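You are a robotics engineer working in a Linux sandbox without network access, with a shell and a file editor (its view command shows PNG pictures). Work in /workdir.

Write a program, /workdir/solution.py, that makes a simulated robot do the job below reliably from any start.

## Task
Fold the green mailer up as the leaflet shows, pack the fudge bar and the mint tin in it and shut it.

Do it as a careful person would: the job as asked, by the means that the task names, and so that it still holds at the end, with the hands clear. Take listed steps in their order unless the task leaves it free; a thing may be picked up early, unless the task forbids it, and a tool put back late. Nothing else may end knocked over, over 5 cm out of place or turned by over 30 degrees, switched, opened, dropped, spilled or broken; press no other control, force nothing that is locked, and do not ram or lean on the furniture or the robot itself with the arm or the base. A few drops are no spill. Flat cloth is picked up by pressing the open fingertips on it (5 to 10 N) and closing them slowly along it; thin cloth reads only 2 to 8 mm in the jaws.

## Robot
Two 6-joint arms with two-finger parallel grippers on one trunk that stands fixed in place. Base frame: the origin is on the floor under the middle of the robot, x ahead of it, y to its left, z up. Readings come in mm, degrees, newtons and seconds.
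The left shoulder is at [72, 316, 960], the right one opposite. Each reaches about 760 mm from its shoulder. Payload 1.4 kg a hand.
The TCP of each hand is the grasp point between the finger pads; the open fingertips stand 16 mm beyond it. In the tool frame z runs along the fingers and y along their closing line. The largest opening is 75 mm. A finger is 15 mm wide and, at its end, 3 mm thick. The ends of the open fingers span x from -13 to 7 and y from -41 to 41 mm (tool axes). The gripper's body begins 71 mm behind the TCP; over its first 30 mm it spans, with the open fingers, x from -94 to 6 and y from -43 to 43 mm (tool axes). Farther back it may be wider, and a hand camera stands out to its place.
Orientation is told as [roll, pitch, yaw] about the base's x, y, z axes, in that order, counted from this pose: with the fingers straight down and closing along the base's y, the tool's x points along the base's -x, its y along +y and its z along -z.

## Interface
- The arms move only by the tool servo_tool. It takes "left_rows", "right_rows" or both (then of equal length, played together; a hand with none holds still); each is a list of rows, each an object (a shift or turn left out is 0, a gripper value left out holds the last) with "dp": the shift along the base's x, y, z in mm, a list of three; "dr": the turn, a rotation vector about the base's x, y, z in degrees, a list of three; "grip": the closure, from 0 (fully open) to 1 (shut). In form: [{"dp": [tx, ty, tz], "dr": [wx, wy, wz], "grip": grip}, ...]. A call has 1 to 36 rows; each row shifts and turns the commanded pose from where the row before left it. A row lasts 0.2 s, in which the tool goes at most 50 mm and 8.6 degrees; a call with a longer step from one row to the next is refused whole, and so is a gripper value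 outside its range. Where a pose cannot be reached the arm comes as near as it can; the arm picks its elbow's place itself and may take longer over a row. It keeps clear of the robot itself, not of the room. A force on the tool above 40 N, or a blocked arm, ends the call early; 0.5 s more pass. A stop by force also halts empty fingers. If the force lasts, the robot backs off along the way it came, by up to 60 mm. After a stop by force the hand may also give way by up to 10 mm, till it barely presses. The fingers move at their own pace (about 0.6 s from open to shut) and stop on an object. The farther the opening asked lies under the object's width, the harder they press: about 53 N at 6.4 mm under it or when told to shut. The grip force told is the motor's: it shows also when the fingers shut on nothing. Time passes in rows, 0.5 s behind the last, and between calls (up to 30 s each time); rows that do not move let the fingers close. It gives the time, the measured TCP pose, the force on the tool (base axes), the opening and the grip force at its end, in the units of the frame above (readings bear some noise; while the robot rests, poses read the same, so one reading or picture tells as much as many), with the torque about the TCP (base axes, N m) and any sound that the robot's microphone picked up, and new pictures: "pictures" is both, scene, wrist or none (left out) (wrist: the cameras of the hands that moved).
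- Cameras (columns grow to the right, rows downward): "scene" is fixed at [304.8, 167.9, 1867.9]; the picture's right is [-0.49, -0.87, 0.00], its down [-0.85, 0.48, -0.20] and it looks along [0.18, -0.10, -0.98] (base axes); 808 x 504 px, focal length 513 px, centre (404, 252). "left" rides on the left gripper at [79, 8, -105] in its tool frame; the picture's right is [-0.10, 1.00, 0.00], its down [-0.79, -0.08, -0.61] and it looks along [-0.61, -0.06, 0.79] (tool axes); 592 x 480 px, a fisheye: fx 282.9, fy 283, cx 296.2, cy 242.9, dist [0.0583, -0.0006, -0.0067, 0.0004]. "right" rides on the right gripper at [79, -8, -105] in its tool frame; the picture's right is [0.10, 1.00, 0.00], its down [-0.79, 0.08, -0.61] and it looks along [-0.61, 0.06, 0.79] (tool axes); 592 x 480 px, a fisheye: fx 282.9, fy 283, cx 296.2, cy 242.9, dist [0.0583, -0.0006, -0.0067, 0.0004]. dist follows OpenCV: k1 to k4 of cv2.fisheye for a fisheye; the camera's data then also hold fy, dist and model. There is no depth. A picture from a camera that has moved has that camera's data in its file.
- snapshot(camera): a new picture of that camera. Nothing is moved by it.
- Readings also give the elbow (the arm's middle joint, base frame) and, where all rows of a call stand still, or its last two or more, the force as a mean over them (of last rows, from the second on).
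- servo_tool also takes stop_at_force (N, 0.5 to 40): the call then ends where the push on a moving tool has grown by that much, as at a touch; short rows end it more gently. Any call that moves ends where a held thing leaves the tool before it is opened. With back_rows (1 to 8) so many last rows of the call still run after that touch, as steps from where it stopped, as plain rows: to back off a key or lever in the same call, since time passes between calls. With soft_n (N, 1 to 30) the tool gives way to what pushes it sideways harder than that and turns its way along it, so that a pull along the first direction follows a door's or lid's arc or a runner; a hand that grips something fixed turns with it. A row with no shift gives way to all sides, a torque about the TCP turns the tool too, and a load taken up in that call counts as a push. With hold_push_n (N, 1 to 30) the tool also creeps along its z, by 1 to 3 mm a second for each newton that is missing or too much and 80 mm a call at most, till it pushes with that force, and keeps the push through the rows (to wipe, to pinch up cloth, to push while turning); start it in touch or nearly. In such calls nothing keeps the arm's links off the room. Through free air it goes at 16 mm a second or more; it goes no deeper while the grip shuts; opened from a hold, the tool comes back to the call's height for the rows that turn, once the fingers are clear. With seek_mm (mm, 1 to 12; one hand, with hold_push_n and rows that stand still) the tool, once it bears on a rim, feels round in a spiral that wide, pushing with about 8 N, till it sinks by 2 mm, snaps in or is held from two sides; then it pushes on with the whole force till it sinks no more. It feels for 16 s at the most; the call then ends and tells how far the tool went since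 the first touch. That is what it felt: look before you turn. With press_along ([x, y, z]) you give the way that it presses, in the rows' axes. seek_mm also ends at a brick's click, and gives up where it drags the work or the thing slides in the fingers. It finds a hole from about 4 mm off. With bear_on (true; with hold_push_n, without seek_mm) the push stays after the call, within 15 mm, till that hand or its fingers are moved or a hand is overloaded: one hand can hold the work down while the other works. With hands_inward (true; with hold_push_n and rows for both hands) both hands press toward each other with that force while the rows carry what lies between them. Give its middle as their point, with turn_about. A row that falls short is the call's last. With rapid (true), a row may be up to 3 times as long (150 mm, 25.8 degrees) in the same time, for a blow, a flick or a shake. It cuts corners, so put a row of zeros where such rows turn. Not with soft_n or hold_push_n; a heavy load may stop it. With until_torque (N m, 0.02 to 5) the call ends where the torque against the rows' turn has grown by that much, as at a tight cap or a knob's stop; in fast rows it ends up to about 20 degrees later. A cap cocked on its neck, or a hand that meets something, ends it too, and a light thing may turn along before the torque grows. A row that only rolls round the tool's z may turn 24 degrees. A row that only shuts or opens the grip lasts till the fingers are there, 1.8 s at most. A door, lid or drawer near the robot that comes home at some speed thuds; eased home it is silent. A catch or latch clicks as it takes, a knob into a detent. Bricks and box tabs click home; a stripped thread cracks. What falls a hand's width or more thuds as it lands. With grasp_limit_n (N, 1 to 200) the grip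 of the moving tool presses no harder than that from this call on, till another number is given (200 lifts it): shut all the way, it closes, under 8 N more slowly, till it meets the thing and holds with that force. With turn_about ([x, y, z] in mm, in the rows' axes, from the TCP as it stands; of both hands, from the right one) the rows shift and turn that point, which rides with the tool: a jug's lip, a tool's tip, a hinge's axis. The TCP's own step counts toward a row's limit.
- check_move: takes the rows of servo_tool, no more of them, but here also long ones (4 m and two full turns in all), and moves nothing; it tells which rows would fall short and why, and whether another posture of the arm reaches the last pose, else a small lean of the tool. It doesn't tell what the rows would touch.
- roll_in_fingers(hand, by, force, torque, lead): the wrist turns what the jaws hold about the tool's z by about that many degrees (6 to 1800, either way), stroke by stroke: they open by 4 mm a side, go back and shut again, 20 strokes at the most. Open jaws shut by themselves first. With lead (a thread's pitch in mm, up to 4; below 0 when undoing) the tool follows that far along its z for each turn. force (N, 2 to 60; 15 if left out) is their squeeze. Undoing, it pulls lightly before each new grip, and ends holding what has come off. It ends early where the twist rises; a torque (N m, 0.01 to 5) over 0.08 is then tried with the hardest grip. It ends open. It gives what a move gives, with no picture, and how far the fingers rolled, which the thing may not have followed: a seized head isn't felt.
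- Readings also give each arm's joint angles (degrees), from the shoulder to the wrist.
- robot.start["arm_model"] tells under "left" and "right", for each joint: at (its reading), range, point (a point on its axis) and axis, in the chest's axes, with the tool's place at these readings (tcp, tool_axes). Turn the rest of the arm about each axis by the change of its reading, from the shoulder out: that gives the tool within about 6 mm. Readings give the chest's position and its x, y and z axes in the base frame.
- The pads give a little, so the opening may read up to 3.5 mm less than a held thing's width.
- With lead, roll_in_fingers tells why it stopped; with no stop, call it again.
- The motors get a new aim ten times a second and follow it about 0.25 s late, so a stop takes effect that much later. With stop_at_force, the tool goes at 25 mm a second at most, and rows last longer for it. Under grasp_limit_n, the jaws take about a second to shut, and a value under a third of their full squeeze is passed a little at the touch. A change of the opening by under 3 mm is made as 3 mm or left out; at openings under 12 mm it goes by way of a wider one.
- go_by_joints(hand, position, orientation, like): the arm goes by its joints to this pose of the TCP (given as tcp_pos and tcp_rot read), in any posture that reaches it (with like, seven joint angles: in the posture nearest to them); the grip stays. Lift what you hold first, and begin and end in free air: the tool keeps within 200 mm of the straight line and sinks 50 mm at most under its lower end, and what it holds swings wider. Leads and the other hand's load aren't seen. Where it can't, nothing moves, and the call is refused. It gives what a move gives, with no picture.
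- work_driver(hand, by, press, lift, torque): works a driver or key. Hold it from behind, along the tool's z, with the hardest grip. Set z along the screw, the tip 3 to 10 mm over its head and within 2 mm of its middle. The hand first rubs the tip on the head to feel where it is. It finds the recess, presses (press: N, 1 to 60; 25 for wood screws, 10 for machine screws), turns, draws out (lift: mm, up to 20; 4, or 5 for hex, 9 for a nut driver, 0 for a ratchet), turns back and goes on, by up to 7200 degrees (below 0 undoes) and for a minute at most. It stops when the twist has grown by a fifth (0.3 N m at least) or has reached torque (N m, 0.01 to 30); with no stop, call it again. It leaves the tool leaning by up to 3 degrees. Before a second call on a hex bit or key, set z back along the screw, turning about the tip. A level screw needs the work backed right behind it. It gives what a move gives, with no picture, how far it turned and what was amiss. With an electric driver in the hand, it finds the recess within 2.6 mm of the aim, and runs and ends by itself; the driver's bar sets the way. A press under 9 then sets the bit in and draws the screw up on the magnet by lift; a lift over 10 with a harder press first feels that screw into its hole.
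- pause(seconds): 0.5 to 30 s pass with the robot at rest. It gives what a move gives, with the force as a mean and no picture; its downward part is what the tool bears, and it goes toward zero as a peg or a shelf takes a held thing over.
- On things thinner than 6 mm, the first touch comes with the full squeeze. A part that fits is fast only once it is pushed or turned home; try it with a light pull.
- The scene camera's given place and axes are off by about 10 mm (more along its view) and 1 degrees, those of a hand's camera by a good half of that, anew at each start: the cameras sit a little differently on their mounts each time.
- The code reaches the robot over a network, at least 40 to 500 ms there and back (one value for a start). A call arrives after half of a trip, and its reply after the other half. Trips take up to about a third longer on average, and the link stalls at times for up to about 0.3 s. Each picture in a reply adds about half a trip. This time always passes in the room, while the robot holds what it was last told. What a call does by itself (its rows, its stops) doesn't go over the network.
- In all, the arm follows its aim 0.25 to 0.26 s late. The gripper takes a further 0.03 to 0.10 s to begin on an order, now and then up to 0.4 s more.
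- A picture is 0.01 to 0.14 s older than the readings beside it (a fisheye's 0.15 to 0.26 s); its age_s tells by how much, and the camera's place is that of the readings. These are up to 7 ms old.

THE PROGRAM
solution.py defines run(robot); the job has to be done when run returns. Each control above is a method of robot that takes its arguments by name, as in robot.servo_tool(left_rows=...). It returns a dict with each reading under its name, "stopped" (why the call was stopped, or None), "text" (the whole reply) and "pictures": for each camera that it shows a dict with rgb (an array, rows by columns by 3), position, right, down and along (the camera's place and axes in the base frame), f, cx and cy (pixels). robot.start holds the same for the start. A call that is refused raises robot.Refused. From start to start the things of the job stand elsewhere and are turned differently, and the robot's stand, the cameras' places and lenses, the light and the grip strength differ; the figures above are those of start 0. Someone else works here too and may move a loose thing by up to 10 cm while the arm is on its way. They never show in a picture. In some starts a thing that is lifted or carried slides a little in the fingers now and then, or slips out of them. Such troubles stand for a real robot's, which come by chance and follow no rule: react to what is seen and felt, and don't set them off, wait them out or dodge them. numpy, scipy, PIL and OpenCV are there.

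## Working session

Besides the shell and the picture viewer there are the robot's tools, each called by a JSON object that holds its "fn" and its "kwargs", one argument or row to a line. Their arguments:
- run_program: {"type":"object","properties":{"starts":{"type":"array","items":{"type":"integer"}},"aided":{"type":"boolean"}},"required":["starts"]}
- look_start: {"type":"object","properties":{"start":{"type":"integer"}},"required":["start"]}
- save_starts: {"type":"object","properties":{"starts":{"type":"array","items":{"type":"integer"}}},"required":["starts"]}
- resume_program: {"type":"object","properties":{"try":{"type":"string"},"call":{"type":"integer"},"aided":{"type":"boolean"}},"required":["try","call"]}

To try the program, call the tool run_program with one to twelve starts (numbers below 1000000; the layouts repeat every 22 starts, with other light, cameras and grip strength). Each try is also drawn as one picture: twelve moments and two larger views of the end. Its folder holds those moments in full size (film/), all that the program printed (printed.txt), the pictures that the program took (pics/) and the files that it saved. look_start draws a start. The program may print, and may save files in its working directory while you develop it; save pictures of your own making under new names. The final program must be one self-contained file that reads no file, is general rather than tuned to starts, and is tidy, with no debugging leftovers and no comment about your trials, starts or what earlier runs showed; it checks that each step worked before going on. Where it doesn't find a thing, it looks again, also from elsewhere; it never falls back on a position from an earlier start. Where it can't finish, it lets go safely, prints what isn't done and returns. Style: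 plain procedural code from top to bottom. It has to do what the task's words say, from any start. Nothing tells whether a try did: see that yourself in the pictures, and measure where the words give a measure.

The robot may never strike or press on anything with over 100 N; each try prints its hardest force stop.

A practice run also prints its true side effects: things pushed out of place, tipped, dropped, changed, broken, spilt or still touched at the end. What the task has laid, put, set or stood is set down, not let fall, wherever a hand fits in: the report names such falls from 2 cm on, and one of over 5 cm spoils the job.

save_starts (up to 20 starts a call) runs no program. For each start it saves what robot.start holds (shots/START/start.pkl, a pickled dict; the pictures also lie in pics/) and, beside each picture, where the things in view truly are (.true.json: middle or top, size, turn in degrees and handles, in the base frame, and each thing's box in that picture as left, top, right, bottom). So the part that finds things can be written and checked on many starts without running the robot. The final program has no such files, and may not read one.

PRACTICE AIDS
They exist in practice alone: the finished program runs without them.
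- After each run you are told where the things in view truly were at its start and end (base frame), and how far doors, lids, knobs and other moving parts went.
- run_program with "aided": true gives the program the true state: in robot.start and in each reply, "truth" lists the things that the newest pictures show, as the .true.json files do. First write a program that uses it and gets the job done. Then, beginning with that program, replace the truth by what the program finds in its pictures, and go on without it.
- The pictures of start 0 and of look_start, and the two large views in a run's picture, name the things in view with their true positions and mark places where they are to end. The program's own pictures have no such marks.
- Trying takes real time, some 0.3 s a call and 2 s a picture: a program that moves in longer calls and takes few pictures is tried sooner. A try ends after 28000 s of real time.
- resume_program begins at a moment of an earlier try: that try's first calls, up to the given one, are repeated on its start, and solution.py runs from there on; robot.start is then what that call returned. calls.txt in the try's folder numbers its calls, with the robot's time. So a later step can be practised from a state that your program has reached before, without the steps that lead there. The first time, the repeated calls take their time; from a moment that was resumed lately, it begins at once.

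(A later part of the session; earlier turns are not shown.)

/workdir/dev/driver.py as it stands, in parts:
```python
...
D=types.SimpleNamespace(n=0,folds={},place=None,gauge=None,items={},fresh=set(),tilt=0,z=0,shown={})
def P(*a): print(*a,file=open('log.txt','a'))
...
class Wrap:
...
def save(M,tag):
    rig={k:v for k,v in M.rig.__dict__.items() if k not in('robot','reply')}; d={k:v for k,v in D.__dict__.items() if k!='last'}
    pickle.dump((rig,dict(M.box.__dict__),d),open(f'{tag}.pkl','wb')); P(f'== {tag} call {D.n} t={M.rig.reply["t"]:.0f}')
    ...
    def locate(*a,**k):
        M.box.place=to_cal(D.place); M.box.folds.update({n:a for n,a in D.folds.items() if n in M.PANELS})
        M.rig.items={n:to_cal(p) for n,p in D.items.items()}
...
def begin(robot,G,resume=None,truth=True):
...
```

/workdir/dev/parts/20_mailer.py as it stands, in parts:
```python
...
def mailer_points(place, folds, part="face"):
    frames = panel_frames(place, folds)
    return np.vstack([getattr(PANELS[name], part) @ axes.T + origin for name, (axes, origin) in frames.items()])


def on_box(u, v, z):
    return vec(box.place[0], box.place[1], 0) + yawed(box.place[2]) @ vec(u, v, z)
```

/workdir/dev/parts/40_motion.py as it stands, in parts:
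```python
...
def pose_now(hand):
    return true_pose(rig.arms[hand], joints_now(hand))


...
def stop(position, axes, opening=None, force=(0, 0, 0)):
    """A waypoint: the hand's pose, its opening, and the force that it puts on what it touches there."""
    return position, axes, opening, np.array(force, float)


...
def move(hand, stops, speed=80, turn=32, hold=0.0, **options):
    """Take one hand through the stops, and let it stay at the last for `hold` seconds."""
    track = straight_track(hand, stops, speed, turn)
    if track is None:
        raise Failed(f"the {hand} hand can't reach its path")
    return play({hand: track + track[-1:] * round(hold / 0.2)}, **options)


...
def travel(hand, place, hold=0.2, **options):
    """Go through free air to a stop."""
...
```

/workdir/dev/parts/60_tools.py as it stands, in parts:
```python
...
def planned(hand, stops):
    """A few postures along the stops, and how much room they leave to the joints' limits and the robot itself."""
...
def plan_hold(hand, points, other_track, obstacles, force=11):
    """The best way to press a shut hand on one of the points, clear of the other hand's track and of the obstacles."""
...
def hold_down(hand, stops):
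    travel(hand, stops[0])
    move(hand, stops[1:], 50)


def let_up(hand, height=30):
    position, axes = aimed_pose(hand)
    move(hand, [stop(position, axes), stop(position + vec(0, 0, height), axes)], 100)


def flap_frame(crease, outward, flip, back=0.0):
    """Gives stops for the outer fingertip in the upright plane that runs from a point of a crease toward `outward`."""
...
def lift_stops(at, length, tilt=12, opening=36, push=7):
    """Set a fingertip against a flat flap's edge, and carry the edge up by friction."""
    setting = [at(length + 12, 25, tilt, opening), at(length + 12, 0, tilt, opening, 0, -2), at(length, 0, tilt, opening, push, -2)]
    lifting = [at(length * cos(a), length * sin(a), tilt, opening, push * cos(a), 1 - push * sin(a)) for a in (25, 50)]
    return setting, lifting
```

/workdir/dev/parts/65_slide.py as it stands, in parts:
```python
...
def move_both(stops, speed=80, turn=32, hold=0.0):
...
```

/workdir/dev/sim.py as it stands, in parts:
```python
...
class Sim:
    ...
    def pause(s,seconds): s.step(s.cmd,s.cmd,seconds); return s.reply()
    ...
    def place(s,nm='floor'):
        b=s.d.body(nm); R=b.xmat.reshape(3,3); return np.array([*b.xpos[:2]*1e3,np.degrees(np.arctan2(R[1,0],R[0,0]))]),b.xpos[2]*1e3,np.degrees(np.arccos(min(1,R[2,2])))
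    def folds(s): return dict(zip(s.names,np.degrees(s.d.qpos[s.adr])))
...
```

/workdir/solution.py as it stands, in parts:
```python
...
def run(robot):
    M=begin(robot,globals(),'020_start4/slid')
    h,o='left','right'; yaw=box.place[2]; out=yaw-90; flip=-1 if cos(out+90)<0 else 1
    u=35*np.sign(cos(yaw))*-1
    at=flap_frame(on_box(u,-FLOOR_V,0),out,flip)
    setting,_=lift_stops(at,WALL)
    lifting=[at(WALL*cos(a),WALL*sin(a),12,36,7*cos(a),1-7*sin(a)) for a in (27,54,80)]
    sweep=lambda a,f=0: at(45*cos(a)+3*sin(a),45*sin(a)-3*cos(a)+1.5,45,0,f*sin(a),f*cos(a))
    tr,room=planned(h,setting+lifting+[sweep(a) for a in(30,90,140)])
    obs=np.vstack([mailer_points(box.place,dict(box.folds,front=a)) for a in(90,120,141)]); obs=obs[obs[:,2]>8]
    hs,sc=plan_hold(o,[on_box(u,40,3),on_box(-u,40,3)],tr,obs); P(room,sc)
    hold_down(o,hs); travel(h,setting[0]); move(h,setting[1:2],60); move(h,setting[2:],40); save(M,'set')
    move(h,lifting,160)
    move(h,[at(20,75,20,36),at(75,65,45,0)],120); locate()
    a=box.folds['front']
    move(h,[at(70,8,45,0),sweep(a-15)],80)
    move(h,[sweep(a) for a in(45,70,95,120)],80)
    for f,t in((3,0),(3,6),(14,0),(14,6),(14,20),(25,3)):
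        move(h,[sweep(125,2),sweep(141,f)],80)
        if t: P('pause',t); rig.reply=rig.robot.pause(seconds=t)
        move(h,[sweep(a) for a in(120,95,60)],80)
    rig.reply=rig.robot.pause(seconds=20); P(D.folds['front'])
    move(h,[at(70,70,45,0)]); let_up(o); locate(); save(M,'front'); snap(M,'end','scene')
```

View /workdir/runs/021_start4/film.png

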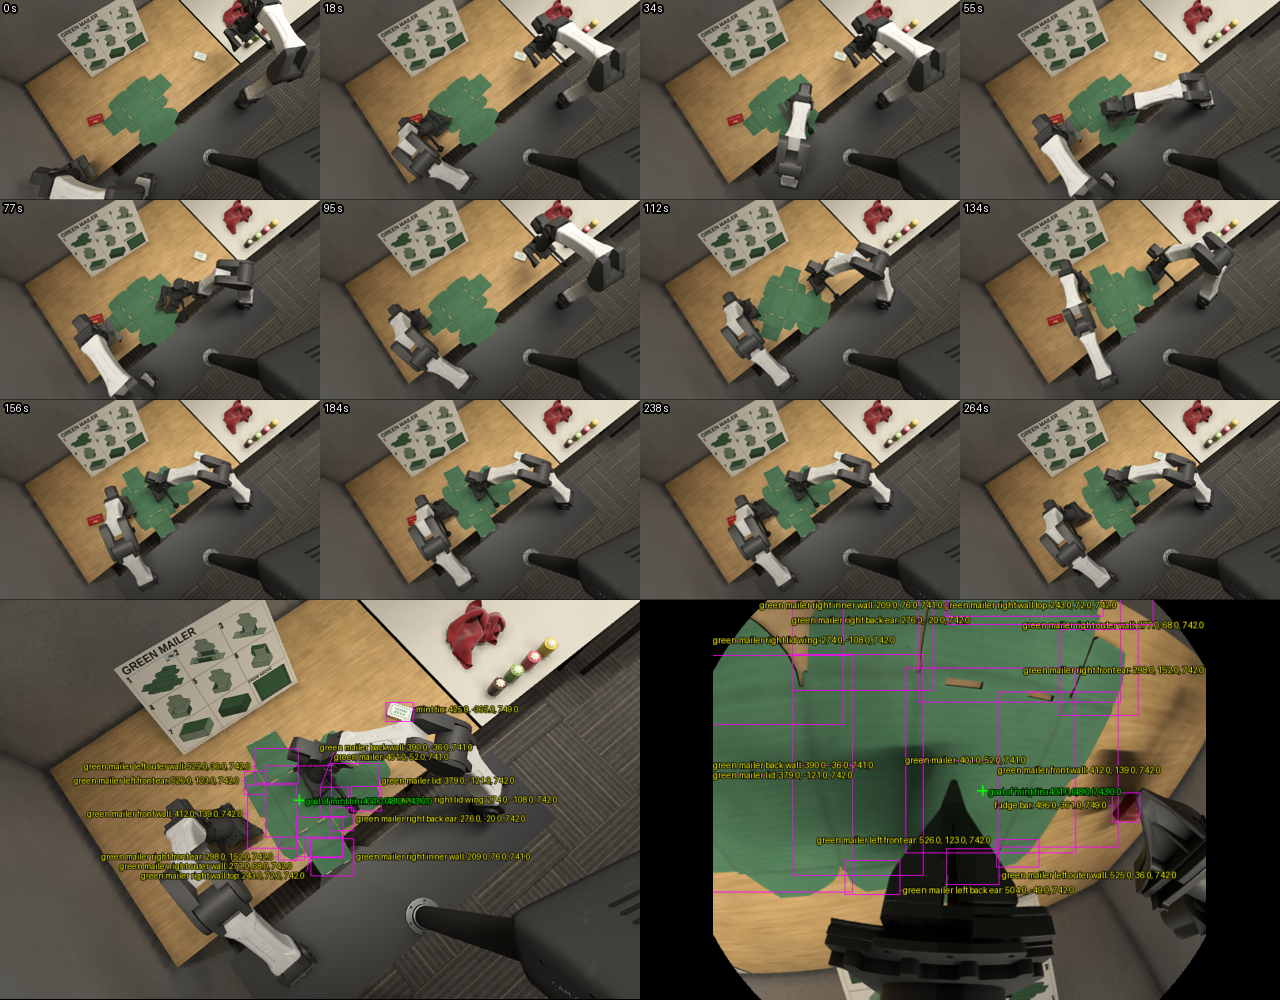

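```bash
cd /workdir; sed -i 's/on_box(u,40,3),on_box(-u,40,3)\],tr,obs)/on_box(u,5,3),on_box(-u,5,3)],tr,obs,14)/; s/^    a=box.folds\[.front.\]/    a=box.folds["front"]\n    if a<15: return/' solution.py
```

```text
(no output)
```

{"fn": "resume_program", "kwargs": {
  "try": "020_start4",
  "call": 63,
  "aided": true
}}

```text
start 4: the program ran to its end; ended at 164 s after 7 calls; force stops 0; side effects: favour is still touched; picture: runs/022_start4/film.png
truly, at the start (base frame, mm): green mailer middle [424.0, 114.0, 741.0], turned 94.0 degrees; fudge bar middle [496.0, 361.0, 749.0], turned 72.0 degrees; green mailer inside top [420.0, 114.0, 743.0], turned 94.0 degrees; mint tin middle [425.0, -365.0, 749.0], turned 31.0 degrees; chocolate mousse middle [300.0, -650.0, 769.0], turned -90.0 degrees; green mailer right inner wall middle [409.0, 308.0, 741.0], turned to 0.0 degrees (shut 90.0, open 0.0); green mailer right wall top middle [412.0, 274.0, 741.0], turned to 0.0 degrees (shut 90.0, open 0.0); green mailer right back ear middle [329.0, 223.0, 741.0], turned to 0.0 degrees (shut 90.0, open 0.0); green mailer right lid wing middle [241.0, 207.0, 741.0], turned to 0.0 degrees (shut 90.0, open 0.0); pistachio mousse middle [300.0, -725.0, 769.0], turned -90.0 degrees; green mailer right outer wall middle [414.0, 239.0, 741.0], turned to 0.0 degrees (shut 90.0, open 0.0); green mailer right front ear middle [502.0, 235.0, 741.0], turned to -0.0 degrees (shut 90.0, open 0.0); raspberry mousse middle [300.0, -800.0, 769.0], turned -90.0 degrees; red napkin middle [491.0, -750.0, 762.0], its own corners [[414.0, -772.0, 745.0], [484.0, -844.0, 741.0], [566.0, -836.0, 772.0], [409.0, -635.0, 744.0]], 18% lying open; green mailer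 lid middle [250.0, 102.0, 741.0], turned to -0.0 degrees (shut 90.0, open 0.0)
truly, at the end (base frame, mm): green mailer middle [401.0, 56.0, 741.0], turned 175.0 degrees; fudge bar middle [496.0, 361.0, 749.0], turned 72.0 degrees; green mailer inside top [400.0, 52.0, 743.0], turned 175.0 degrees; mint tin middle [425.0, -365.0, 749.0], turned 31.0 degrees; green mailer back wall middle [393.0, -32.0, 741.0], turned to 0.0 degrees (shut 90.0, open 0.0); green mailer left outer wall middle [525.0, 45.0, 742.0], turned to 0.0 degrees (shut 90.0, open 0.0); green mailer front wall middle [409.0, 144.0, 742.0], turned to 0.4 degrees (shut 90.0, open 0.0); green mailer left back ear middle [507.0, -40.0, 742.0], turned to 0.0 degrees (shut 90.0, open 0.0); green mailer right front ear middle [294.0, 153.0, 742.0], turned to 0.0 degrees (shut 90.0, open 0.0); green mailer left wall top middle [560.0, 42.0, 742.0], turned to 0.0 degrees (shut 90.0, open 0.0); green mailer left front ear middle [523.0, 132.0, 742.0], turned to 0.0 degrees (shut 90.0, open 0.0); green mailer left inner wall middle [594.0, 39.0, 742.0], turned to -0.0 degrees (shut 90.0, open 0.0); green mailer right outer wall middle [276.0, 68.0, 742.0], turned to 0.0 degrees (shut 90.0, open 0.0); green mailer lid middle [385.0, -118.0, 742.0], turned to -0.0 degrees (shut 90.0, open 0.0); green mailer right back ear middle [278.0, -20.0, 742.0], turned to 0.0 degrees (shut 90.0, open 0.0); green mailer left lid wing middle [490.0, -127.0, 742.0], turned to 0.0 degrees (shut 90.0, open 0.0)
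truly, parts that move: green mailer right inner wall turns from 90 (shut) to 0 (open) degrees: 0 at the start, 0 to 0 on the way, 0 at the end; green mailer right wall top turns from 90 (shut) to 0 (open) degrees: 0 at the start, 0 to 0 on the way, -0 at the end; green mailer right back ear turns from 90 (shut) to 0 (open) degrees: 0 at the start, 0 to 0 on the way, 0 at the end; green mailer right lid wing turns from 90 (shut) to 0 (open) degrees: 0 at the start, 0 to 0 on the way, 0 at the end; green mailer right outer wall turns from 90 (shut) to 0 (open) degrees: 0 at the start, 0 to 0 on the way, 0 at the end; green mailer right front ear turns from 90 (shut) to 0 (open) degrees: -0 at the start, -0 to -0 on the way, 0 at the end; green mailer lid turns from 90 (shut) to 0 (open) degrees: -0 at the start, -0 to -0 on the way, -0 at the end; green mailer tuck flap turns from 90 (shut) to 0 (open) degrees: -0 at the start, -0 to -0 on the way, -0 at the end
```

```bash
cd /workdir; cat runs/022_start4/log.txt | cut -c1-150
```

```text
85.1812980635015 25.228669270333114
64 hold_down:822 r @-36,8,31 e-1,3,1 F7,3,2 w0 
65 hold_down:823 r @-32,9,-0 e3,4,-6 F2,4,14 w0 box401,58,174 
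66 run:14 l @36,-115,30 e1,-1,1 F2,-1,1 w36 
67 run:14 l @35,-114,5 e0,-1,1 F1,-1,6 w36 
68 run:14 l @35,-98,6 e0,3,2 F2,-6,2 w36 
== set call 68 t=160
69 run:15 l @42,-52,52 e7,-2,-14 F-2,-1,-2 w36 box401,56,175 
70 run:16 l @35,-132,65 e0,-0,-0 F-3,-0,-2 w0 
```

```bash
cd /workdir; cat > solution.py <<'E'
import sys; sys.path.insert(0,'/workdir/dev')
from driver import *
def run(robot):
    M=begin(robot,globals(),'020_start4/slid')
    h,o='left','right'; yaw=box.place[2]; out=yaw-90; flip=-1 if cos(out+90)<0 else 1
    u=35*np.sign(cos(yaw))*-1
    at=flap_frame(on_box(u,-FLOOR_V,0),out,flip)
    setting,lifting=lift_stops(at,WALL)
    tr,room=planned(h,setting+lifting)
    obs=np.vstack([mailer_points(box.place,dict(box.folds,front=a)) for a in(90,120,141)]); obs=obs[obs[:,2]>8]
    hs,sc=plan_hold(o,[on_box(u,5,3),on_box(-u,5,3)],tr,obs,20); P(room,sc)
    hold_down(o,hs); travel(h,setting[0])
    for tilt,push,down,back,op in ((12,7,2,0,36),(12,14,2,0,36),(12,14,5,0,36),(5,14,4,0,60),(25,14,4,0,36),(12,20,4,0,36),(5,14,4,15,60),(40,14,4,0,36),(12,10,4,0,36)):
        locate(); at=flap_frame(on_box(u,-FLOOR_V,0),out,flip,back)
        move(h,[at(WALL+10,15,tilt,op),at(WALL+10,0,tilt,op,0,-down)],60); move(h,[at(WALL,0,tilt,op,push,-down)],40)
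        z0=pose_now(h)[0][2]-op/2*sin(tilt)
        move(h,[at(WALL,9,tilt,op,push,1)],160); A=[(D.folds['front'],pose_now(h)[0][2]-op/2*sin(tilt))]
        for t in(.5,1,2): rig.reply=rig.robot.pause(seconds=t); A.append((D.folds['front'],pose_now(h)[0][2]-op/2*sin(tilt)))
        P('TRIAL',tilt,push,down,back,op,'z0 %.1f'%z0,*['%.1f/%.1f'%a for a in A],D.tilt)
        move(h,[at(WALL,9,tilt,op),at(WALL+10,15,tilt,op)],100)
E
```

```text
(no output)
```

{"fn": "resume_program", "kwargs": {
  "try": "020_start4",
  "call": 63,
  "aided": true
}}

```text
start 4: the program ran to its end; ended at 284 s after 66 calls; force stops 0; side effects: favour is still touched; picture: runs/023_start4/film.png
truly, at the start (base frame, mm): green mailer middle [424.0, 114.0, 741.0], turned 94.0 degrees; fudge bar middle [496.0, 361.0, 749.0], turned 72.0 degrees; green mailer inside top [420.0, 114.0, 743.0], turned 94.0 degrees; mint tin middle [425.0, -365.0, 749.0], turned 31.0 degrees; chocolate mousse middle [300.0, -650.0, 769.0], turned -90.0 degrees; green mailer right inner wall middle [409.0, 308.0, 741.0], turned to 0.0 degrees (shut 90.0, open 0.0); green mailer right wall top middle [412.0, 274.0, 741.0], turned to 0.0 degrees (shut 90.0, open 0.0); green mailer right back ear middle [329.0, 223.0, 741.0], turned to 0.0 degrees (shut 90.0, open 0.0); green mailer right lid wing middle [241.0, 207.0, 741.0], turned to 0.0 degrees (shut 90.0, open 0.0); pistachio mousse middle [300.0, -725.0, 769.0], turned -90.0 degrees; green mailer right outer wall middle [414.0, 239.0, 741.0], turned to 0.0 degrees (shut 90.0, open 0.0); green mailer right front ear middle [502.0, 235.0, 741.0], turned to -0.0 degrees (shut 90.0, open 0.0); raspberry mousse middle [300.0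, -800.0, 769.0], turned -90.0 degrees; red napkin middle [491.0, -750.0, 762.0], its own corners [[414.0, -772.0, 745.0], [484.0, -844.0, 741.0], [566.0, -836.0, 772.0], [409.0, -635.0, 744.0]], 18% lying open; green mailer lid middle [250.0, 102.0, 741.0], turned to -0.0 degrees (shut 90.0, open 0.0)
truly, at the end (base frame, mm): green mailer middle [401.0, 55.0, 741.0], turned 174.0 degrees; fudge bar middle [496.0, 361.0, 749.0], turned 72.0 degrees; green mailer inside top [401.0, 51.0, 743.0], turned 174.0 degrees; mint tin middle [425.0, -365.0, 749.0], turned 31.0 degrees; green mailer front wall middle [410.0, 142.0, 742.0], turned to 1.2 degrees (shut 90.0, open 0.0); green mailer back wall middle [392.0, -33.0, 741.0], turned to 0.0 degrees (shut 90.0, open 0.0); green mailer right front ear middle [296.0, 153.0, 742.0], turned to 0.4 degrees (shut 90.0, open 0.0); green mailer right outer wall middle [277.0, 68.0, 742.0], turned to 0.1 degrees (shut 90.0, open 0.0); green mailer right back ear middle [278.0, -19.0, 742.0], turned to 0.0 degrees (shut 90.0, open 0.0); green mailer right wall top middle [242.0, 72.0, 742.0], turned to -0.1 degrees (shut 90.0, open 0.0); green mailer left front ear middle [524.0, 129.0, 742.0], turned to 0.3 degrees (shut 90.0, open 0.0); green mailer left outer wall middle [525.0, 42.0, 742.0], turned to 0.1 degrees (shut 90.0, open 0.0); green mailer lid middle [383.0, -118.0, 741.0], turned to -0.0 degrees (shut 90.0, open 0.0); green mailer right inner wall middle [208.0, 75.0, 742.0], turned to 0.0 degrees (shut 90.0, open 0.0); green mailer left back ear middle [506.0, -43.0, 742.0], turned to 0.0 degrees (shut 90.0, open 0.0); green mailer right lid wing middle [278.0, -108.0, 742.0], turned to 0.0 degrees (shut 90.0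, open 0.0)
truly, parts that move: green mailer right inner wall turns from 90 (shut) to 0 (open) degrees: 0 at the start, 0 to 0 on the way, 0 at the end; green mailer right wall top turns from 90 (shut) to 0 (open) degrees: 0 at the start, -0.1 to 0 on the way, -0.1 at the end; green mailer right back ear turns from 90 (shut) to 0 (open) degrees: 0 at the start, 0 to 0 on the way, 0 at the end; green mailer right lid wing turns from 90 (shut) to 0 (open) degrees: 0 at the start, 0 to 0 on the way, 0 at the end; green mailer right outer wall turns from 90 (shut) to 0 (open) degrees: 0 at the start, 0 to 0.1 on the way, 0.1 at the end; green mailer right front ear turns from 90 (shut) to 0 (open) degrees: -0 at the start, -0 to 0.4 on the way, 0.4 at the end; green mailer lid turns from 90 (shut) to 0 (open) degrees: -0 at the start, -0 to -0 on the way, -0 at the end; green mailer tuck flap turns from 90 (shut) to 0 (open) degrees: -0 at the start, -0 to -0 on the way, -0 at the end
```

```bash
cd /workdir; grep -B1 TRIAL runs/023_start4/log.txt | grep -v '^--' | cut -c1-150
```

```text
69 run:17 l @36,-99,10 e1,3,-3 F5,-6,-0 w36 F=4 
TRIAL 12 7 2 0 36 z0 1.9 3.6/6.1 3.6/6.1 3.6/6.1 3.6/6.1 0
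76 run:17 l @37,-96,11 e2,6,-2 F-0,-11,-2 w37 F=5 
TRIAL 12 14 2 0 36 z0 2.0 5.2/7.3 5.2/7.3 5.2/7.3 5.2/7.3 0
83 run:17 l @39,-97,11 e4,5,-2 F-0,-10,-2 w37 F=4 
TRIAL 12 14 5 0 36 z0 2.3 4.1/7.0 4.2/7.0 4.2/7.0 4.2/7.0 0
90 run:17 l @45,-84,11 e10,5,-1 F1,-11,-2 w60 F=6 
TRIAL 5 14 4 0 60 z0 1.6 6.2/8.1 7.0/8.7 7.0/8.7 7.0/8.7 0
97 run:17 l @38,-98,15 e3,5,-2 F-0,-11,-3 w36 F=3 
TRIAL 25 14 4 0 36 z0 3.5 2.8/7.0 2.8/6.4 2.8/6.4 2.8/6.4 0
104 run:17 l @37,-92,14 e2,10,1 F-0,-14,-2 w37 box401,55,174 F=7 
TRIAL 12 20 4 0 36 z0 2.5 7.1/9.9 7.1/9.3 7.1/9.3 7.2/9.3 0
111 run:17 l @42,-84,11 e7,6,-0 F-7,-9,-4 w60 F=6 
TRIAL 5 14 4 15 60 z0 3.0 5.5/8.8 5.9/9.3 5.9/9.3 5.9/9.3 0
118 run:17 l @42,-71,33 e7,35,12 F-1,1,-1 w36 
TRIAL 40 14 4 0 36 z0 4.5 0.0/21.1 0.0/24.7 0.0/24.7 0.0/24.7 0
125 run:17 l @39,-98,10 e4,4,-2 F-4,-7,-3 w36 F=3 
TRIAL 12 10 4 0 36 z0 2.1 3.4/6.7 3.4/6.0 3.4/6.0 3.4/6.0 0
```

```bash
cd /workdir
cat > solution.py <<'E'
import sys; sys.path.insert(0,'/workdir/dev')
from driver import *
def run(robot):
    M=begin(robot,globals(),'020_start4/slid')
    h,o='left','right'; yaw=box.place[2]; out=yaw-90; flip=-1 if cos(out+90)<0 else 1
    u=35*np.sign(cos(yaw))*-1
    at=flap_frame(on_box(u,-FLOOR_V,0),out,flip)
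    setting,_=lift_stops(at,WALL,10,36,15)
    lifting=[at(WALL*cos(a),WALL*sin(a)+.5,10,36,15*cos(a)+3*sin(a),3*cos(a)-15*sin(a)) for a in (10,20,30,45,60,75)]
    sweep=lambda a,f=0: at(45*cos(a)+3*sin(a),45*sin(a)-3*cos(a)+1.5,45,0,f*sin(a),f*cos(a))
    tr,room=planned(h,setting+lifting+[sweep(a) for a in(30,90,140)])
    obs=np.vstack([mailer_points(box.place,dict(box.folds,front=a)) for a in(90,120,141)]); obs=obs[obs[:,2]>8]
    hs,sc=plan_hold(o,[on_box(u,5,3),on_box(-u,5,3)],tr,obs,20); P(room,sc)
    hold_down(o,hs); travel(h,setting[0]); move(h,setting[1:2],60); move(h,setting[2:],40); save(M,'set')
    for l in lifting: move(h,[l],60)
    move(h,[at(20,72,20,36),at(75,65,45,0)],120); locate()
    a=box.folds['front']
    if a<15: return
    move(h,[at(70,8,45,0),sweep(a-15)],80)
    move(h,[sweep(a) for a in(45,70,95,120)],80)
    for f,t in((3,0),(3,6),(14,0),(14,6),(14,20),(25,3)):
        move(h,[sweep(125,2),sweep(141,f)],80)
        if t: rig.reply=rig.robot.pause(seconds=t); P('pause',t,D.folds['front'])
        move(h,[sweep(a) for a in(120,95,60)],80)
    rig.reply=rig.robot.pause(seconds=20); P(D.folds['front'])
    move(h,[at(70,70,45,0)]); let_up(o); locate(); save(M,'front')
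E
```

```text
(no output)
```

{"fn": "resume_program", "kwargs": {
  "try": "020_start4",
  "call": 63,
  "aided": true
}}

```text
start 4: the program ran to its end; ended at 172 s after 12 calls; force stops 0; side effects: favour is still touched; picture: runs/024_start4/film.png
truly, at the start (base frame, mm): green mailer middle [424.0, 114.0, 741.0], turned 94.0 degrees; fudge bar middle [496.0, 361.0, 749.0], turned 72.0 degrees; green mailer inside top [420.0, 114.0, 743.0], turned 94.0 degrees; mint tin middle [425.0, -365.0, 749.0], turned 31.0 degrees; chocolate mousse middle [300.0, -650.0, 769.0], turned -90.0 degrees; green mailer right inner wall middle [409.0, 308.0, 741.0], turned to 0.0 degrees (shut 90.0, open 0.0); green mailer right wall top middle [412.0, 274.0, 741.0], turned to 0.0 degrees (shut 90.0, open 0.0); green mailer right back ear middle [329.0, 223.0, 741.0], turned to 0.0 degrees (shut 90.0, open 0.0); green mailer right lid wing middle [241.0, 207.0, 741.0], turned to 0.0 degrees (shut 90.0, open 0.0); pistachio mousse middle [300.0, -725.0, 769.0], turned -90.0 degrees; green mailer right outer wall middle [414.0, 239.0, 741.0], turned to 0.0 degrees (shut 90.0, open 0.0); green mailer right front ear middle [502.0, 235.0, 741.0], turned to -0.0 degrees (shut 90.0, open 0.0); raspberry mousse middle [300.0, -800.0, 769.0], turned -90.0 degrees; red napkin middle [491.0, -750.0, 762.0], its own corners [[414.0, -772.0, 745.0], [484.0, -844.0, 741.0], [566.0, -836.0, 772.0], [409.0, -635.0, 744.0]], 18% lying open; green mailer lid middle [250.0, 102.0, 741.0], turned to -0.0 degrees (shut 90.0, open 0.0)
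truly, at the end (base frame, mm): green mailer middle [403.0, 49.0, 741.0], turned 178.0 degrees; fudge bar middle [496.0, 361.0, 749.0], turned 72.0 degrees; green mailer inside top [403.0, 45.0, 743.0], turned 178.0 degrees; mint tin middle [425.0, -365.0, 749.0], turned 31.0 degrees; green mailer back wall middle [399.0, -39.0, 742.0], turned to 0.0 degrees (shut 90.0, open 0.0); green mailer left outer wall middle [528.0, 44.0, 742.0], turned to 0.0 degrees (shut 90.0, open 0.0); green mailer front wall middle [406.0, 137.0, 742.0], turned to 0.8 degrees (shut 90.0, open 0.0); green mailer left back ear middle [514.0, -42.0, 742.0], turned to 0.0 degrees (shut 90.0, open 0.0); green mailer left wall top middle [562.0, 42.0, 742.0], turned to 0.0 degrees (shut 90.0, open 0.0); green mailer left front ear middle [521.0, 131.0, 742.0], turned to 0.0 degrees (shut 90.0, open 0.0); green mailer right front ear middle [292.0, 140.0, 742.0], turned to 0.0 degrees (shut 90.0, open 0.0); green mailer left inner wall middle [597.0, 41.0, 742.0], turned to -0.0 degrees (shut 90.0, open 0.0); green mailer right outer wall middle [278.0, 54.0, 742.0], turned to 0.1 degrees (shut 90.0, open 0.0); green mailer lid middle [395.0, -125.0, 742.0], turned to -0.0 degrees (shut 90.0, open 0.0); green mailer right back ear middle [284.0, -33.0, 742.0], turned to 0.0 degrees (shut 90.0, open 0.0); green mailer left lid wing middle [501.0, -130.0, 742.0], turned to 0.0 degrees (shut 90.0, open 0.0)
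truly, parts that move: green mailer right inner wall turns from 90 (shut) to 0 (open) degrees: 0 at the start, 0 to 0 on the way, 0 at the end; green mailer right wall top turns from 90 (shut) to 0 (open) degrees: 0 at the start, 0 to 0 on the way, -0 at the end; green mailer right back ear turns from 90 (shut) to 0 (open) degrees: 0 at the start, 0 to 0 on the way, 0 at the end; green mailer right lid wing turns from 90 (shut) to 0 (open) degrees: 0 at the start, 0 to 0 on the way, 0 at the end; green mailer right outer wall turns from 90 (shut) to 0 (open) degrees: 0 at the start, 0 to 0.1 on the way, 0.1 at the end; green mailer right front ear turns from 90 (shut) to 0 (open) degrees: -0 at the start, -0 to -0 on the way, 0 at the end; green mailer lid turns from 90 (shut) to 0 (open) degrees: -0 at the start, -0 to -0 on the way, -0 at the end; green mailer tuck flap turns from 90 (shut) to 0 (open) degrees: -0 at the start, -0 to -0 on the way, -0 at the end
```

```bash
cd /workdir; cat runs/024_start4/log.txt | cut -c1-150
```

```text
83.72294990902833 25.228669270333114
64 hold_down:822 r @-36,8,31 e-1,3,1 F7,3,2 w0 
65 hold_down:823 r @-32,9,-1 e3,4,-6 F1,3,19 w0 box401,58,174 
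66 run:14 l @37,-114,29 e2,-0,0 F2,-0,0 w36 
67 run:14 l @36,-115,4 e1,-1,0 F-0,-0,6 w36 
68 run:14 l @41,-86,7 e6,16,3 F2,-8,0 w37 box403,49,178 
== set call 68 t=161
69 run:15 l @43,-55,22 e8,46,7 F1,0,-1 w36 
70 run:15 l @41,-48,32 e6,50,7 F-0,-1,-1 w36 
71 run:15 l @44,-45,37 e9,49,2 F3,-3,0 w36 
72 run:15 l @48,-44,42 e13,39,-7 F1,-1,0 w36 
73 run:15 l @52,-43,42 e17,27,-16 F1,-1,0 w36 
74 run:15 l @51,-43,44 e16,13,-20 F-0,0,-1 w36 
75 run:16 l @35,-132,64 e0,-0,-1 F3,0,0 w0 
```

```bash
cd /workdir; cat > solution.py <<'E'
import sys; sys.path.insert(0,'/workdir/dev')
from driver import *
def run(robot):
    M=begin(robot,globals(),'020_start4/slid')
    h,o='left','right'; yaw=box.place[2]; out=yaw-90; flip=-1 if cos(out+90)<0 else 1
    u=25*np.sign(cos(yaw))*-1
    at=flap_frame(on_box(u,-FLOOR_V,0),out,flip); F=14
    setting=[at(WALL+10,25,10,36),at(WALL+10,0,10,36,0,-3),at(WALL,0,10,36,4,-4),at(WALL,0,10,36,F,-4)]
    lifting=[at(WALL*cos(a),WALL*sin(a)+.5,10,36,F*cos(a)+3*sin(a),2*cos(a)-F*sin(a)) for a in (8,16,24,32,45,60,75)]
    sweep=lambda a,f=0: at(45*cos(a)+3*sin(a),45*sin(a)-3*cos(a)+1.5,45,0,f*sin(a),f*cos(a))
    tr,room=planned(h,setting+lifting+[sweep(a) for a in(30,90,140)])
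    obs=np.vstack([mailer_points(box.place,dict(box.folds,front=a)) for a in(90,120,141)]); obs=obs[obs[:,2]>8]
    hs,sc=plan_hold(o,[on_box(u,12,3)],tr,obs,20); P(room,sc,hs[1][1][:,2])
    hold=lambda s:stop(*hs[1][:3],hs[2][3]-.7*s[3]*vec(1,1,0))
    hold_down(o,hs); travel(h,setting[0]); move(h,setting[1:2],60); move(h,setting[2:3],40); move_both({h:setting[3:],o:[hold(setting[3])]},40); save(M,'set')
    for l in lifting: move_both({h:[l],o:[hold(l)]},60)
    move(h,[at(20,72,20,36),at(75,65,45,0)],120); locate(); move(o,hs[2:])
    a=box.folds['front']
    if a<15: return
    move(h,[at(70,8,45,0),sweep(a-15)],80)
    move(h,[sweep(a) for a in(45,70,95,120)],80)
    for f,t in((3,0),(3,6),(14,0),(14,6),(14,20),(25,3)):
        move(h,[sweep(125,2),sweep(141,f)],80)
        if t: rig.reply=rig.robot.pause(seconds=t); P('pause',t,D.folds['front'])
        move(h,[sweep(a) for a in(120,95,60)],80)
    rig.reply=rig.robot.pause(seconds=20); P(D.folds['front'])
    move(h,[at(70,70,45,0)]); let_up(o); locate(); save(M,'front')
E
```

```text
(no output)
```

{"fn": "resume_program", "kwargs": {
  "try": "020_start4",
  "call": 63,
  "aided": true
}}

```text
start 4: the program ran to its end; ended at 176 s after 15 calls; force stops 0; side effects: favour is still touched; picture: runs/025_start4/film.png
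truly, at the start (base frame, mm): green mailer middle [424.0, 114.0, 741.0], turned 94.0 degrees; fudge bar middle [496.0, 361.0, 749.0], turned 72.0 degrees; green mailer inside top [420.0, 114.0, 743.0], turned 94.0 degrees; mint tin middle [425.0, -365.0, 749.0], turned 31.0 degrees; chocolate mousse middle [300.0, -650.0, 769.0], turned -90.0 degrees; green mailer right inner wall middle [409.0, 308.0, 741.0], turned to 0.0 degrees (shut 90.0, open 0.0); green mailer right wall top middle [412.0, 274.0, 741.0], turned to 0.0 degrees (shut 90.0, open 0.0); green mailer right back ear middle [329.0, 223.0, 741.0], turned to 0.0 degrees (shut 90.0, open 0.0); green mailer right lid wing middle [241.0, 207.0, 741.0], turned to 0.0 degrees (shut 90.0, open 0.0); pistachio mousse middle [300.0, -725.0, 769.0], turned -90.0 degrees; green mailer right outer wall middle [414.0, 239.0, 741.0], turned to 0.0 degrees (shut 90.0, open 0.0); green mailer right front ear middle [502.0, 235.0, 741.0], turned to -0.0 degrees (shut 90.0, open 0.0); raspberry mousse middle [300.0, -800.0, 769.0], turned -90.0 degrees; red napkin middle [491.0, -750.0, 762.0], its own corners [[414.0, -772.0, 745.0], [484.0, -844.0, 741.0], [566.0, -836.0, 772.0], [409.0, -635.0, 744.0]], 18% lying open; green mailer lid middle [250.0, 102.0, 741.0], turned to -0.0 degrees (shut 90.0, open 0.0)
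truly, at the end (base frame, mm): green mailer middle [402.0, 62.0, 741.0], turned 174.0 degrees; fudge bar middle [496.0, 361.0, 749.0], turned 72.0 degrees; green mailer inside top [401.0, 58.0, 743.0], turned 174.0 degrees; mint tin middle [425.0, -365.0, 749.0], turned 31.0 degrees; green mailer back wall middle [392.0, -25.0, 741.0], turned to 0.0 degrees (shut 90.0, open 0.0); green mailer front wall middle [411.0, 150.0, 743.0], turned to 2.8 degrees (shut 90.0, open 0.0); green mailer right outer wall middle [277.0, 76.0, 742.0], turned to 0.0 degrees (shut 90.0, open 0.0); green mailer right back ear middle [278.0, -12.0, 742.0], turned to 0.0 degrees (shut 90.0, open 0.0); green mailer right front ear middle [297.0, 161.0, 743.0], turned to 0.0 degrees (shut 90.0, open 0.0); green mailer right wall top middle [243.0, 79.0, 742.0], turned to -0.0 degrees (shut 90.0, open 0.0); green mailer left outer wall middle [526.0, 49.0, 742.0], turned to 0.0 degrees (shut 90.0, open 0.0); green mailer left back ear middle [507.0, -36.0, 742.0], turned to 0.0 degrees (shut 90.0, open 0.0); green mailer lid middle [383.0, -111.0, 741.0], turned to -0.0 degrees (shut 90.0, open 0.0); green mailer left front ear middle [525.0, 136.0, 743.0], turned to 0.0 degrees (shut 90.0, open 0.0); green mailer right inner wall middle [209.0, 83.0, 742.0], turned to 0.0 degrees (shut 90.0, open 0.0); green mailer right lid wing middle [278.0, -100.0, 742.0], turned to 0.0 degrees (shut 90.0, open 0.0)
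truly, parts that move: green mailer right inner wall turns from 90 (shut) to 0 (open) degrees: 0 at the start, 0 to 0 on the way, 0 at the end; green mailer right wall top turns from 90 (shut) to 0 (open) degrees: 0 at the start, 0 to 0 on the way, -0 at the end; green mailer right back ear turns from 90 (shut) to 0 (open) degrees: 0 at the start, 0 to 0 on the way, 0 at the end; green mailer right lid wing turns from 90 (shut) to 0 (open) degrees: 0 at the start, 0 to 0 on the way, 0 at the end; green mailer right outer wall turns from 90 (shut) to 0 (open) degrees: 0 at the start, 0 to 0 on the way, 0 at the end; green mailer right front ear turns from 90 (shut) to 0 (open) degrees: -0 at the start, -0 to -0 on the way, 0 at the end; green mailer lid turns from 90 (shut) to 0 (open) degrees: -0 at the start, -0 to -0 on the way, -0 at the end; green mailer tuck flap turns from 90 (shut) to 0 (open) degrees: -0 at the start, -0 to -0 on the way, -0 at the end
```

```bash
cd /workdir; cat runs/025_start4/log.txt | cut -c1-150
```

```text
81.045426213696 26.05 [ 0.2  0.4 -0.9]
64 hold_down:822 r @25,14,32 e0,2,2 F-2,-1,0 w0 
65 hold_down:823 r @27,17,1 e2,5,-4 F1,5,22 w0 box401,58,174 
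66 run:15 l @26,-112,29 e1,-1,1 F1,-1,0 w36 
67 run:15 l @27,-112,4 e2,0,1 F-3,-1,3 w36 
68 run:15 l @28,-102,4 e3,-0,1 F-1,-4,5 w36 
69 move_both:902 l @29,-96,5 e4,5,1 F-1,-11,0 w37 r @28,15,2 e3,3,-3 F-2,8,18 w0 
== set call 69 t=162
70 move_both:902 l @28,-96,11 e3,5,-2 F-4,-10,-1 w37 r @28,14,2 e3,2,-3 F1,9,18 w0 F=5 
71 move_both:902 l @29,-96,15 e4,3,-6 F-0,-10,-2 w37 r @28,14,2 e3,2,-3 F0,11,19 w0 F=9 
72 move_both:902 l @29,-95,18 e4,1,-11 F-4,-10,-5 w37 r @28,14,2 e3,2,-3 F-0,12,19 w0 F=12 
73 move_both:902 l @29,-94,22 e4,-2,-15 F-0,-11,-2 w37 r @28,15,2 e3,3,-3 F-1,9,19 w0 F=16 
74 move_both:902 l @39,-52,36 e14,31,-12 F-1,1,-1 w36 r @27,11,2 e2,-1,-3 F2,11,20 w0 box402,62,174 F=3 
75 move_both:902 l @40,-44,41 e15,26,-17 F-1,-0,0 w36 r @28,11,2 e3,-1,-3 F1,6,17 w0 
76 move_both:902 l @40,-42,44 e15,13,-20 F2,-2,1 w36 r @27,12,1 e2,-0,-4 F2,5,19 w0 
77 run:17 l @26,-130,65 e1,2,-0 F4,2,0 w0 
78 run:17 r @26,17,1 e1,1,-4 F3,5,20 w0 
```

```bash
cd /workdir
cat > solution.py <<'E'
import sys; sys.path.insert(0,'/workdir/dev')
from driver import *
def run(robot):
    M=begin(robot,globals(),'020_start4/slid')
    h,o='left','right'; yaw=box.place[2]; out=yaw-90; flip=-1 if cos(out+90)<0 else 1
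    u=25*np.sign(cos(yaw))*-1; L=FRONT_EDGE+FLOOR_V
    at=flap_frame(on_box(u,FLOOR_V,0),out,flip); F=10
    setting=[at(L+10,25,10,36),at(L+10,0,10,36,0,-3),at(L,0,10,36,4,-4),at(L,0,10,36,F,-4)]
    lifting=[at(L*cos(a),L*sin(a)+.5,10,36,F*cos(a)+2*sin(a),2*cos(a)-F*sin(a)) for a in (5,12,20,28,36)]
    tr,room=planned(h,setting+lifting)
    hs,sc=plan_hold(o,[on_box(u,100,3)],tr,np.zeros((0,3)),16); P(room,sc,hs[1][1][:,2])
    hold=lambda s:stop(*hs[1][:3],hs[2][3]-.5*s[3]*vec(1,1,0))
    hold_down(o,hs); travel(h,setting[0]); move(h,setting[1:2],60); move(h,setting[2:3],40); move_both({h:setting[3:],o:[hold(setting[3])]},40)
    for l in lifting: move_both({h:[l],o:[hold(l)]},80)
    move_both({h:[at(L*cos(36),L*sin(36),10,36),at(L+15,95,20,0)],o:hs[2:]},120); locate(); save(M,'lifted')
    if box.folds['back']<5: return
    at=flap_frame(on_box(u,-FLOOR_V,0),out,flip)
    sweep=lambda a,f=0: at(45*cos(a)+3*sin(a),45*sin(a)-3*cos(a)+1.5,50,0,f*sin(a),f*cos(a))
    move(h,[at(90,30,50,0),at(85,6,50,0),at(48,6,50,0)],80)
    tr,room=planned(h,[sweep(a) for a in(10,50,90,140)])
    obs=np.vstack([mailer_points(box.place,dict(box.folds,front=a)) for a in(90,120,141)]); obs=obs[obs[:,2]>8]
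    hs,sc=plan_hold(o,[on_box(-u,5,3)],tr,obs,20); P(room,sc)
    let_up(o,50); move(o,[stop(hs[0][0]+vec(0,0,25),*hs[0][1:])]); move(o,hs[1:],60); locate()
    for a in(25,45,70,95,120): move(h,[sweep(a,5)],80)
    for f,t in((8,0),(8,6),(18,0),(18,6),(18,20)):
        move(h,[sweep(125,5),sweep(141,f)],80)
        if t: rig.reply=rig.robot.pause(seconds=t); P('pause',t,D.folds['front'])
        move(h,[sweep(a) for a in(120,95,60)],80)
    rig.reply=rig.robot.pause(seconds=20); P(D.folds['front'])
    move(h,[at(70,70,45,0)]); let_up(o); locate(); save(M,'front')
E
```

```text
(no output)
```

{"fn": "resume_program", "kwargs": {
  "try": "020_start4",
  "call": 63,
  "aided": true
}}

```text
start 4: the program ran to its end; ended at 171 s after 12 calls; force stops 0; side effects: favour back is still touched; picture: runs/026_start4/film.png
truly, at the start (base frame, mm): green mailer middle [424.0, 114.0, 741.0], turned 94.0 degrees; fudge bar middle [496.0, 361.0, 749.0], turned 72.0 degrees; green mailer inside top [420.0, 114.0, 743.0], turned 94.0 degrees; mint tin middle [425.0, -365.0, 749.0], turned 31.0 degrees; chocolate mousse middle [300.0, -650.0, 769.0], turned -90.0 degrees; green mailer right inner wall middle [409.0, 308.0, 741.0], turned to 0.0 degrees (shut 90.0, open 0.0); green mailer right wall top middle [412.0, 274.0, 741.0], turned to 0.0 degrees (shut 90.0, open 0.0); green mailer right back ear middle [329.0, 223.0, 741.0], turned to 0.0 degrees (shut 90.0, open 0.0); green mailer right lid wing middle [241.0, 207.0, 741.0], turned to 0.0 degrees (shut 90.0, open 0.0); pistachio mousse middle [300.0, -725.0, 769.0], turned -90.0 degrees; green mailer right outer wall middle [414.0, 239.0, 741.0], turned to 0.0 degrees (shut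 90.0, open 0.0); green mailer right front ear middle [502.0, 235.0, 741.0], turned to -0.0 degrees (shut 90.0, open 0.0); raspberry mousse middle [300.0, -800.0, 769.0], turned -90.0 degrees; red napkin middle [491.0, -750.0, 762.0], its own corners [[414.0, -772.0, 745.0], [484.0, -844.0, 741.0], [566.0, -836.0, 772.0], [409.0, -635.0, 744.0]], 18% lying open; green mailer lid middle [250.0, 102.0, 741.0], turned to -0.0 degrees (shut 90.0, open 0.0)
truly, at the end (base frame, mm): green mailer middle [401.0, 59.0, 743.0], turned 174.0 degrees; fudge bar middle [496.0, 361.0, 749.0], turned 72.0 degrees; green mailer inside top [400.0, 55.0, 745.0], turned 174.0 degrees; mint tin middle [425.0, -365.0, 749.0], turned 31.0 degrees; green mailer back wall middle [391.0, -29.0, 742.0], turned to 1.9 degrees (shut 90.0, open 0.0); green mailer lid middle [382.0, -115.0, 742.0], turned to 0.3 degrees (shut 90.0, open 0.0); green mailer right back ear middle [277.0, -15.0, 742.0], turned to 0.0 degrees (shut 90.0, open 0.0); green mailer right lid wing middle [277.0, -104.0, 742.0], turned to 0.1 degrees (shut 90.0, open 0.0); green mailer front wall middle [410.0, 146.0, 746.0], turned to 0.0 degrees (shut 90.0, open 0.0); green mailer right outer wall middle [276.0, 72.0, 743.0], turned to 0.1 degrees (shut 90.0, open 0.0); green mailer left back ear middle [506.0, -40.0, 742.0], turned to 0.0 degrees (shut 90.0, open 0.0); green mailer right front ear middle [296.0, 157.0, 746.0], turned to -0.0 degrees (shut 90.0, open 0.0); green mailer left lid wing middle [487.0, -126.0, 742.0], turned to 0.0 degrees (shut 90.0, open 0.0); green mailer tuck flap middle [373.0, -197.0, 742.0], turned to -0.0 degrees (shut 90.0, open 0.0); green mailer right wall top middle [242.0,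 76.0, 744.0], turned to -0.0 degrees (shut 90.0, open 0.0); green mailer left outer wall middle [525.0, 45.0, 743.0], turned to 0.0 degrees (shut 90.0, open 0.0)
truly, parts that move: green mailer right inner wall turns from 90 (shut) to 0 (open) degrees: 0 at the start, 0 to 0 on the way, 0 at the end; green mailer right wall top turns from 90 (shut) to 0 (open) degrees: 0 at the start, 0 to 0 on the way, -0 at the end; green mailer right back ear turns from 90 (shut) to 0 (open) degrees: 0 at the start, 0 to 0 on the way, 0 at the end; green mailer right lid wing turns from 90 (shut) to 0 (open) degrees: 0 at the start, 0 to 0.1 on the way, 0.1 at the end; green mailer right outer wall turns from 90 (shut) to 0 (open) degrees: 0 at the start, 0 to 0.1 on the way, 0.1 at the end; green mailer right front ear turns from 90 (shut) to 0 (open) degrees: -0 at the start, -0 to -0 on the way, -0 at the end; green mailer lid turns from 90 (shut) to 0 (open) degrees: -0 at the start, -0 to 0.3 on the way, 0.3 at the end; green mailer tuck flap turns from 90 (shut) to 0 (open) degrees: -0 at the start, -0 to -0 on the way, -0 at the end
```

```bash
cd /workdir; cat runs/026_start4/log.txt | cut -c1-150
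```

```text
64.88646013800069 29.75 [ 0.1  0.  -1. ]
64 hold_down:822 r @27,101,30 e2,1,2 F-2,-2,-0 w0 
65 hold_down:823 r @29,103,0 e4,3,-3 F-1,-0,14 w0 
66 run:13 l @26,-112,30 e1,-0,1 F1,-0,0 w36 
67 run:13 l @27,-113,4 e2,-1,1 F0,-2,7 w36 
68 run:13 l @27,-104,4 e2,-2,1 F-1,-4,3 w36 
69 move_both:902 l @28,-97,5 e3,5,2 F2,-8,2 w36 r @30,101,1 e5,1,-2 F-3,1,12 w0 
70 move_both:902 l @27,-97,18 e2,5,-1 F0,-7,-4 w37 r @30,101,1 e5,1,-3 F-2,3,14 w0 box401,58,174/z4,t4 B=4 
71 move_both:902 l @27,-95,38 e2,3,-2 F0,-6,-1 w36 r @30,101,1 e5,1,-3 F-1,3,13 w0 box401,57,174/z10,t10 B=9 F=4 
72 move_both:902 l @28,-89,60 e3,3,-4 F-2,-7,-0 w37 r @30,101,1 e5,1,-3 F-1,3,13 w0 box401,56,174/z16,t16 B=16 F=7 
73 move_both:902 l @32,-56,85 e7,26,-2 F-6,1,-1 w36 r @30,101,1 e5,1,-3 F-2,1,10 w0 box401,59,174/z2,t2 B=2 F=0 
74 move_both:902 l @33,-38,102 e8,30,-5 F2,-1,-1 w36 r @30,101,1 e5,1,-3 F-2,1,13 w0 
75 move_both:902 l @23,-134,96 e-2,1,1 F-3,-0,-0 w0 r @28,103,1 e3,3,-3 F-0,1,14 w0 
== lifted call 75 t=171
```

```bash
cd /workdir; cat > solution.py <<'E'
import sys; sys.path.insert(0,'/workdir/dev')
from driver import *
def run(robot):
  M=begin(robot,globals(),'020_start4/slid')
  h,o='left','right'; yaw=box.place[2]; out=yaw-90; flip=-1 if cos(out+90)<0 else 1
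  u=25*np.sign(cos(yaw))*-1; L=FRONT_EDGE+FLOOR_V
  for F,t0,co in ((10,6,1.1),(18,10,0),(18,6,1.1)):
    P('TRIAL',F,t0,co); locate()
    at=flap_frame(on_box(u,FLOOR_V,0),out,flip)
    setting=[at(L+10,25,t0,50),at(L+10,0,t0,50,0,-3),at(L,0,t0,50,4,-4),at(L,0,t0,50,F,-4)]
    lifting=[at(L*cos(a),L*sin(a)+.5,t0-co*a,50,F*cos(a)+2*sin(a),2*cos(a)-F*sin(a)) for a in (6,12,16,20,24,28,32,36)]
    tr,room=planned(h,setting+lifting)
    if F==10:
        hs,sc=plan_hold(o,[on_box(u,105,3)],tr,np.zeros((0,3)),20); P(room,sc,hs[1][1][:,2]); hold_down(o,hs)
    hold=lambda s:stop(*hs[1][:3],hs[2][3]-.5*s[3]*vec(1,1,0))
    travel(h,setting[0]); move(h,setting[1:2],60); move(h,setting[2:3],40); move_both({h:setting[3:],o:[hold(setting[3])]},40)
    for l in lifting:
        move_both({h:[l],o:[hold(l)]},80)
        if D.folds['back']<3.5: break
    move_both({h:[stop(*l[:3]),at(L+15,95,10,50)],o:hs[2:]},120); locate()
    if box.folds['back']>7: save(M,'lifted'); return
E
grep -h "row=" runs/014_start19/log.txt | head -12 | cut -c1-120
```

```text
1 close r:373,-269,757 e-0,-2,-1 F-2,3,1 box356,-25,741,-86 riw=34 row=1 rwt=9 
2 in r:369,-219,763 e-0,-3,-4 F4,-2,-3 box356,-25,741,-86 riw=34 row=3 rwt=9 
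3 in r:369,-210,774 e1,-7,-5 F2,-3,-3 box356,-25,741,-86 riw=41 row=10 rwt=12 
4 a30 r:373,-195,770 e7,-21,-6 F2,-10,0 box357,-24,741,-86 riw=38 row=16 rwt=12 
5 a60 r:374,-180,793 e8,-25,-1 F2,-12,6 box357,-23,741,-86 riw=34 row=38 rwt=11 
6 back r:366,-200,751 e-2,-3,-4 F-2,2,1 box357,-23,741,-86 riw=34 row=16 rwt=9 
7 wait r:366,-200,752 e-2,-2,-3 F-1,1,1 box357,-23,741,-86 riw=34 row=16 rwt=9 
8 a30 r:367,-179,772 e1,-5,-5 F3,-3,-3 box357,-23,741,-86 riw=34 row=29 rwt=9 
9 a60 r:366,-162,789 e1,-6,-6 F2,-3,-1 box357,-23,741,-86 riw=34 row=50 rwt=9 
10 a90 r:365,-136,796 e2,-5,-5 F3,-2,-0 box357,-23,741,-86 riw=34 row=80 rwt=9 
11 back r:369,-198,755 e1,-0,-1 F-3,2,1 box357,-23,741,-86 riw=34 row=38 rwt=9 
12 wait r:369,-198,755 e1,0,-0 F-1,1,0 box357,-23,741,-86 riw=34 row=38 rwt=9 
```

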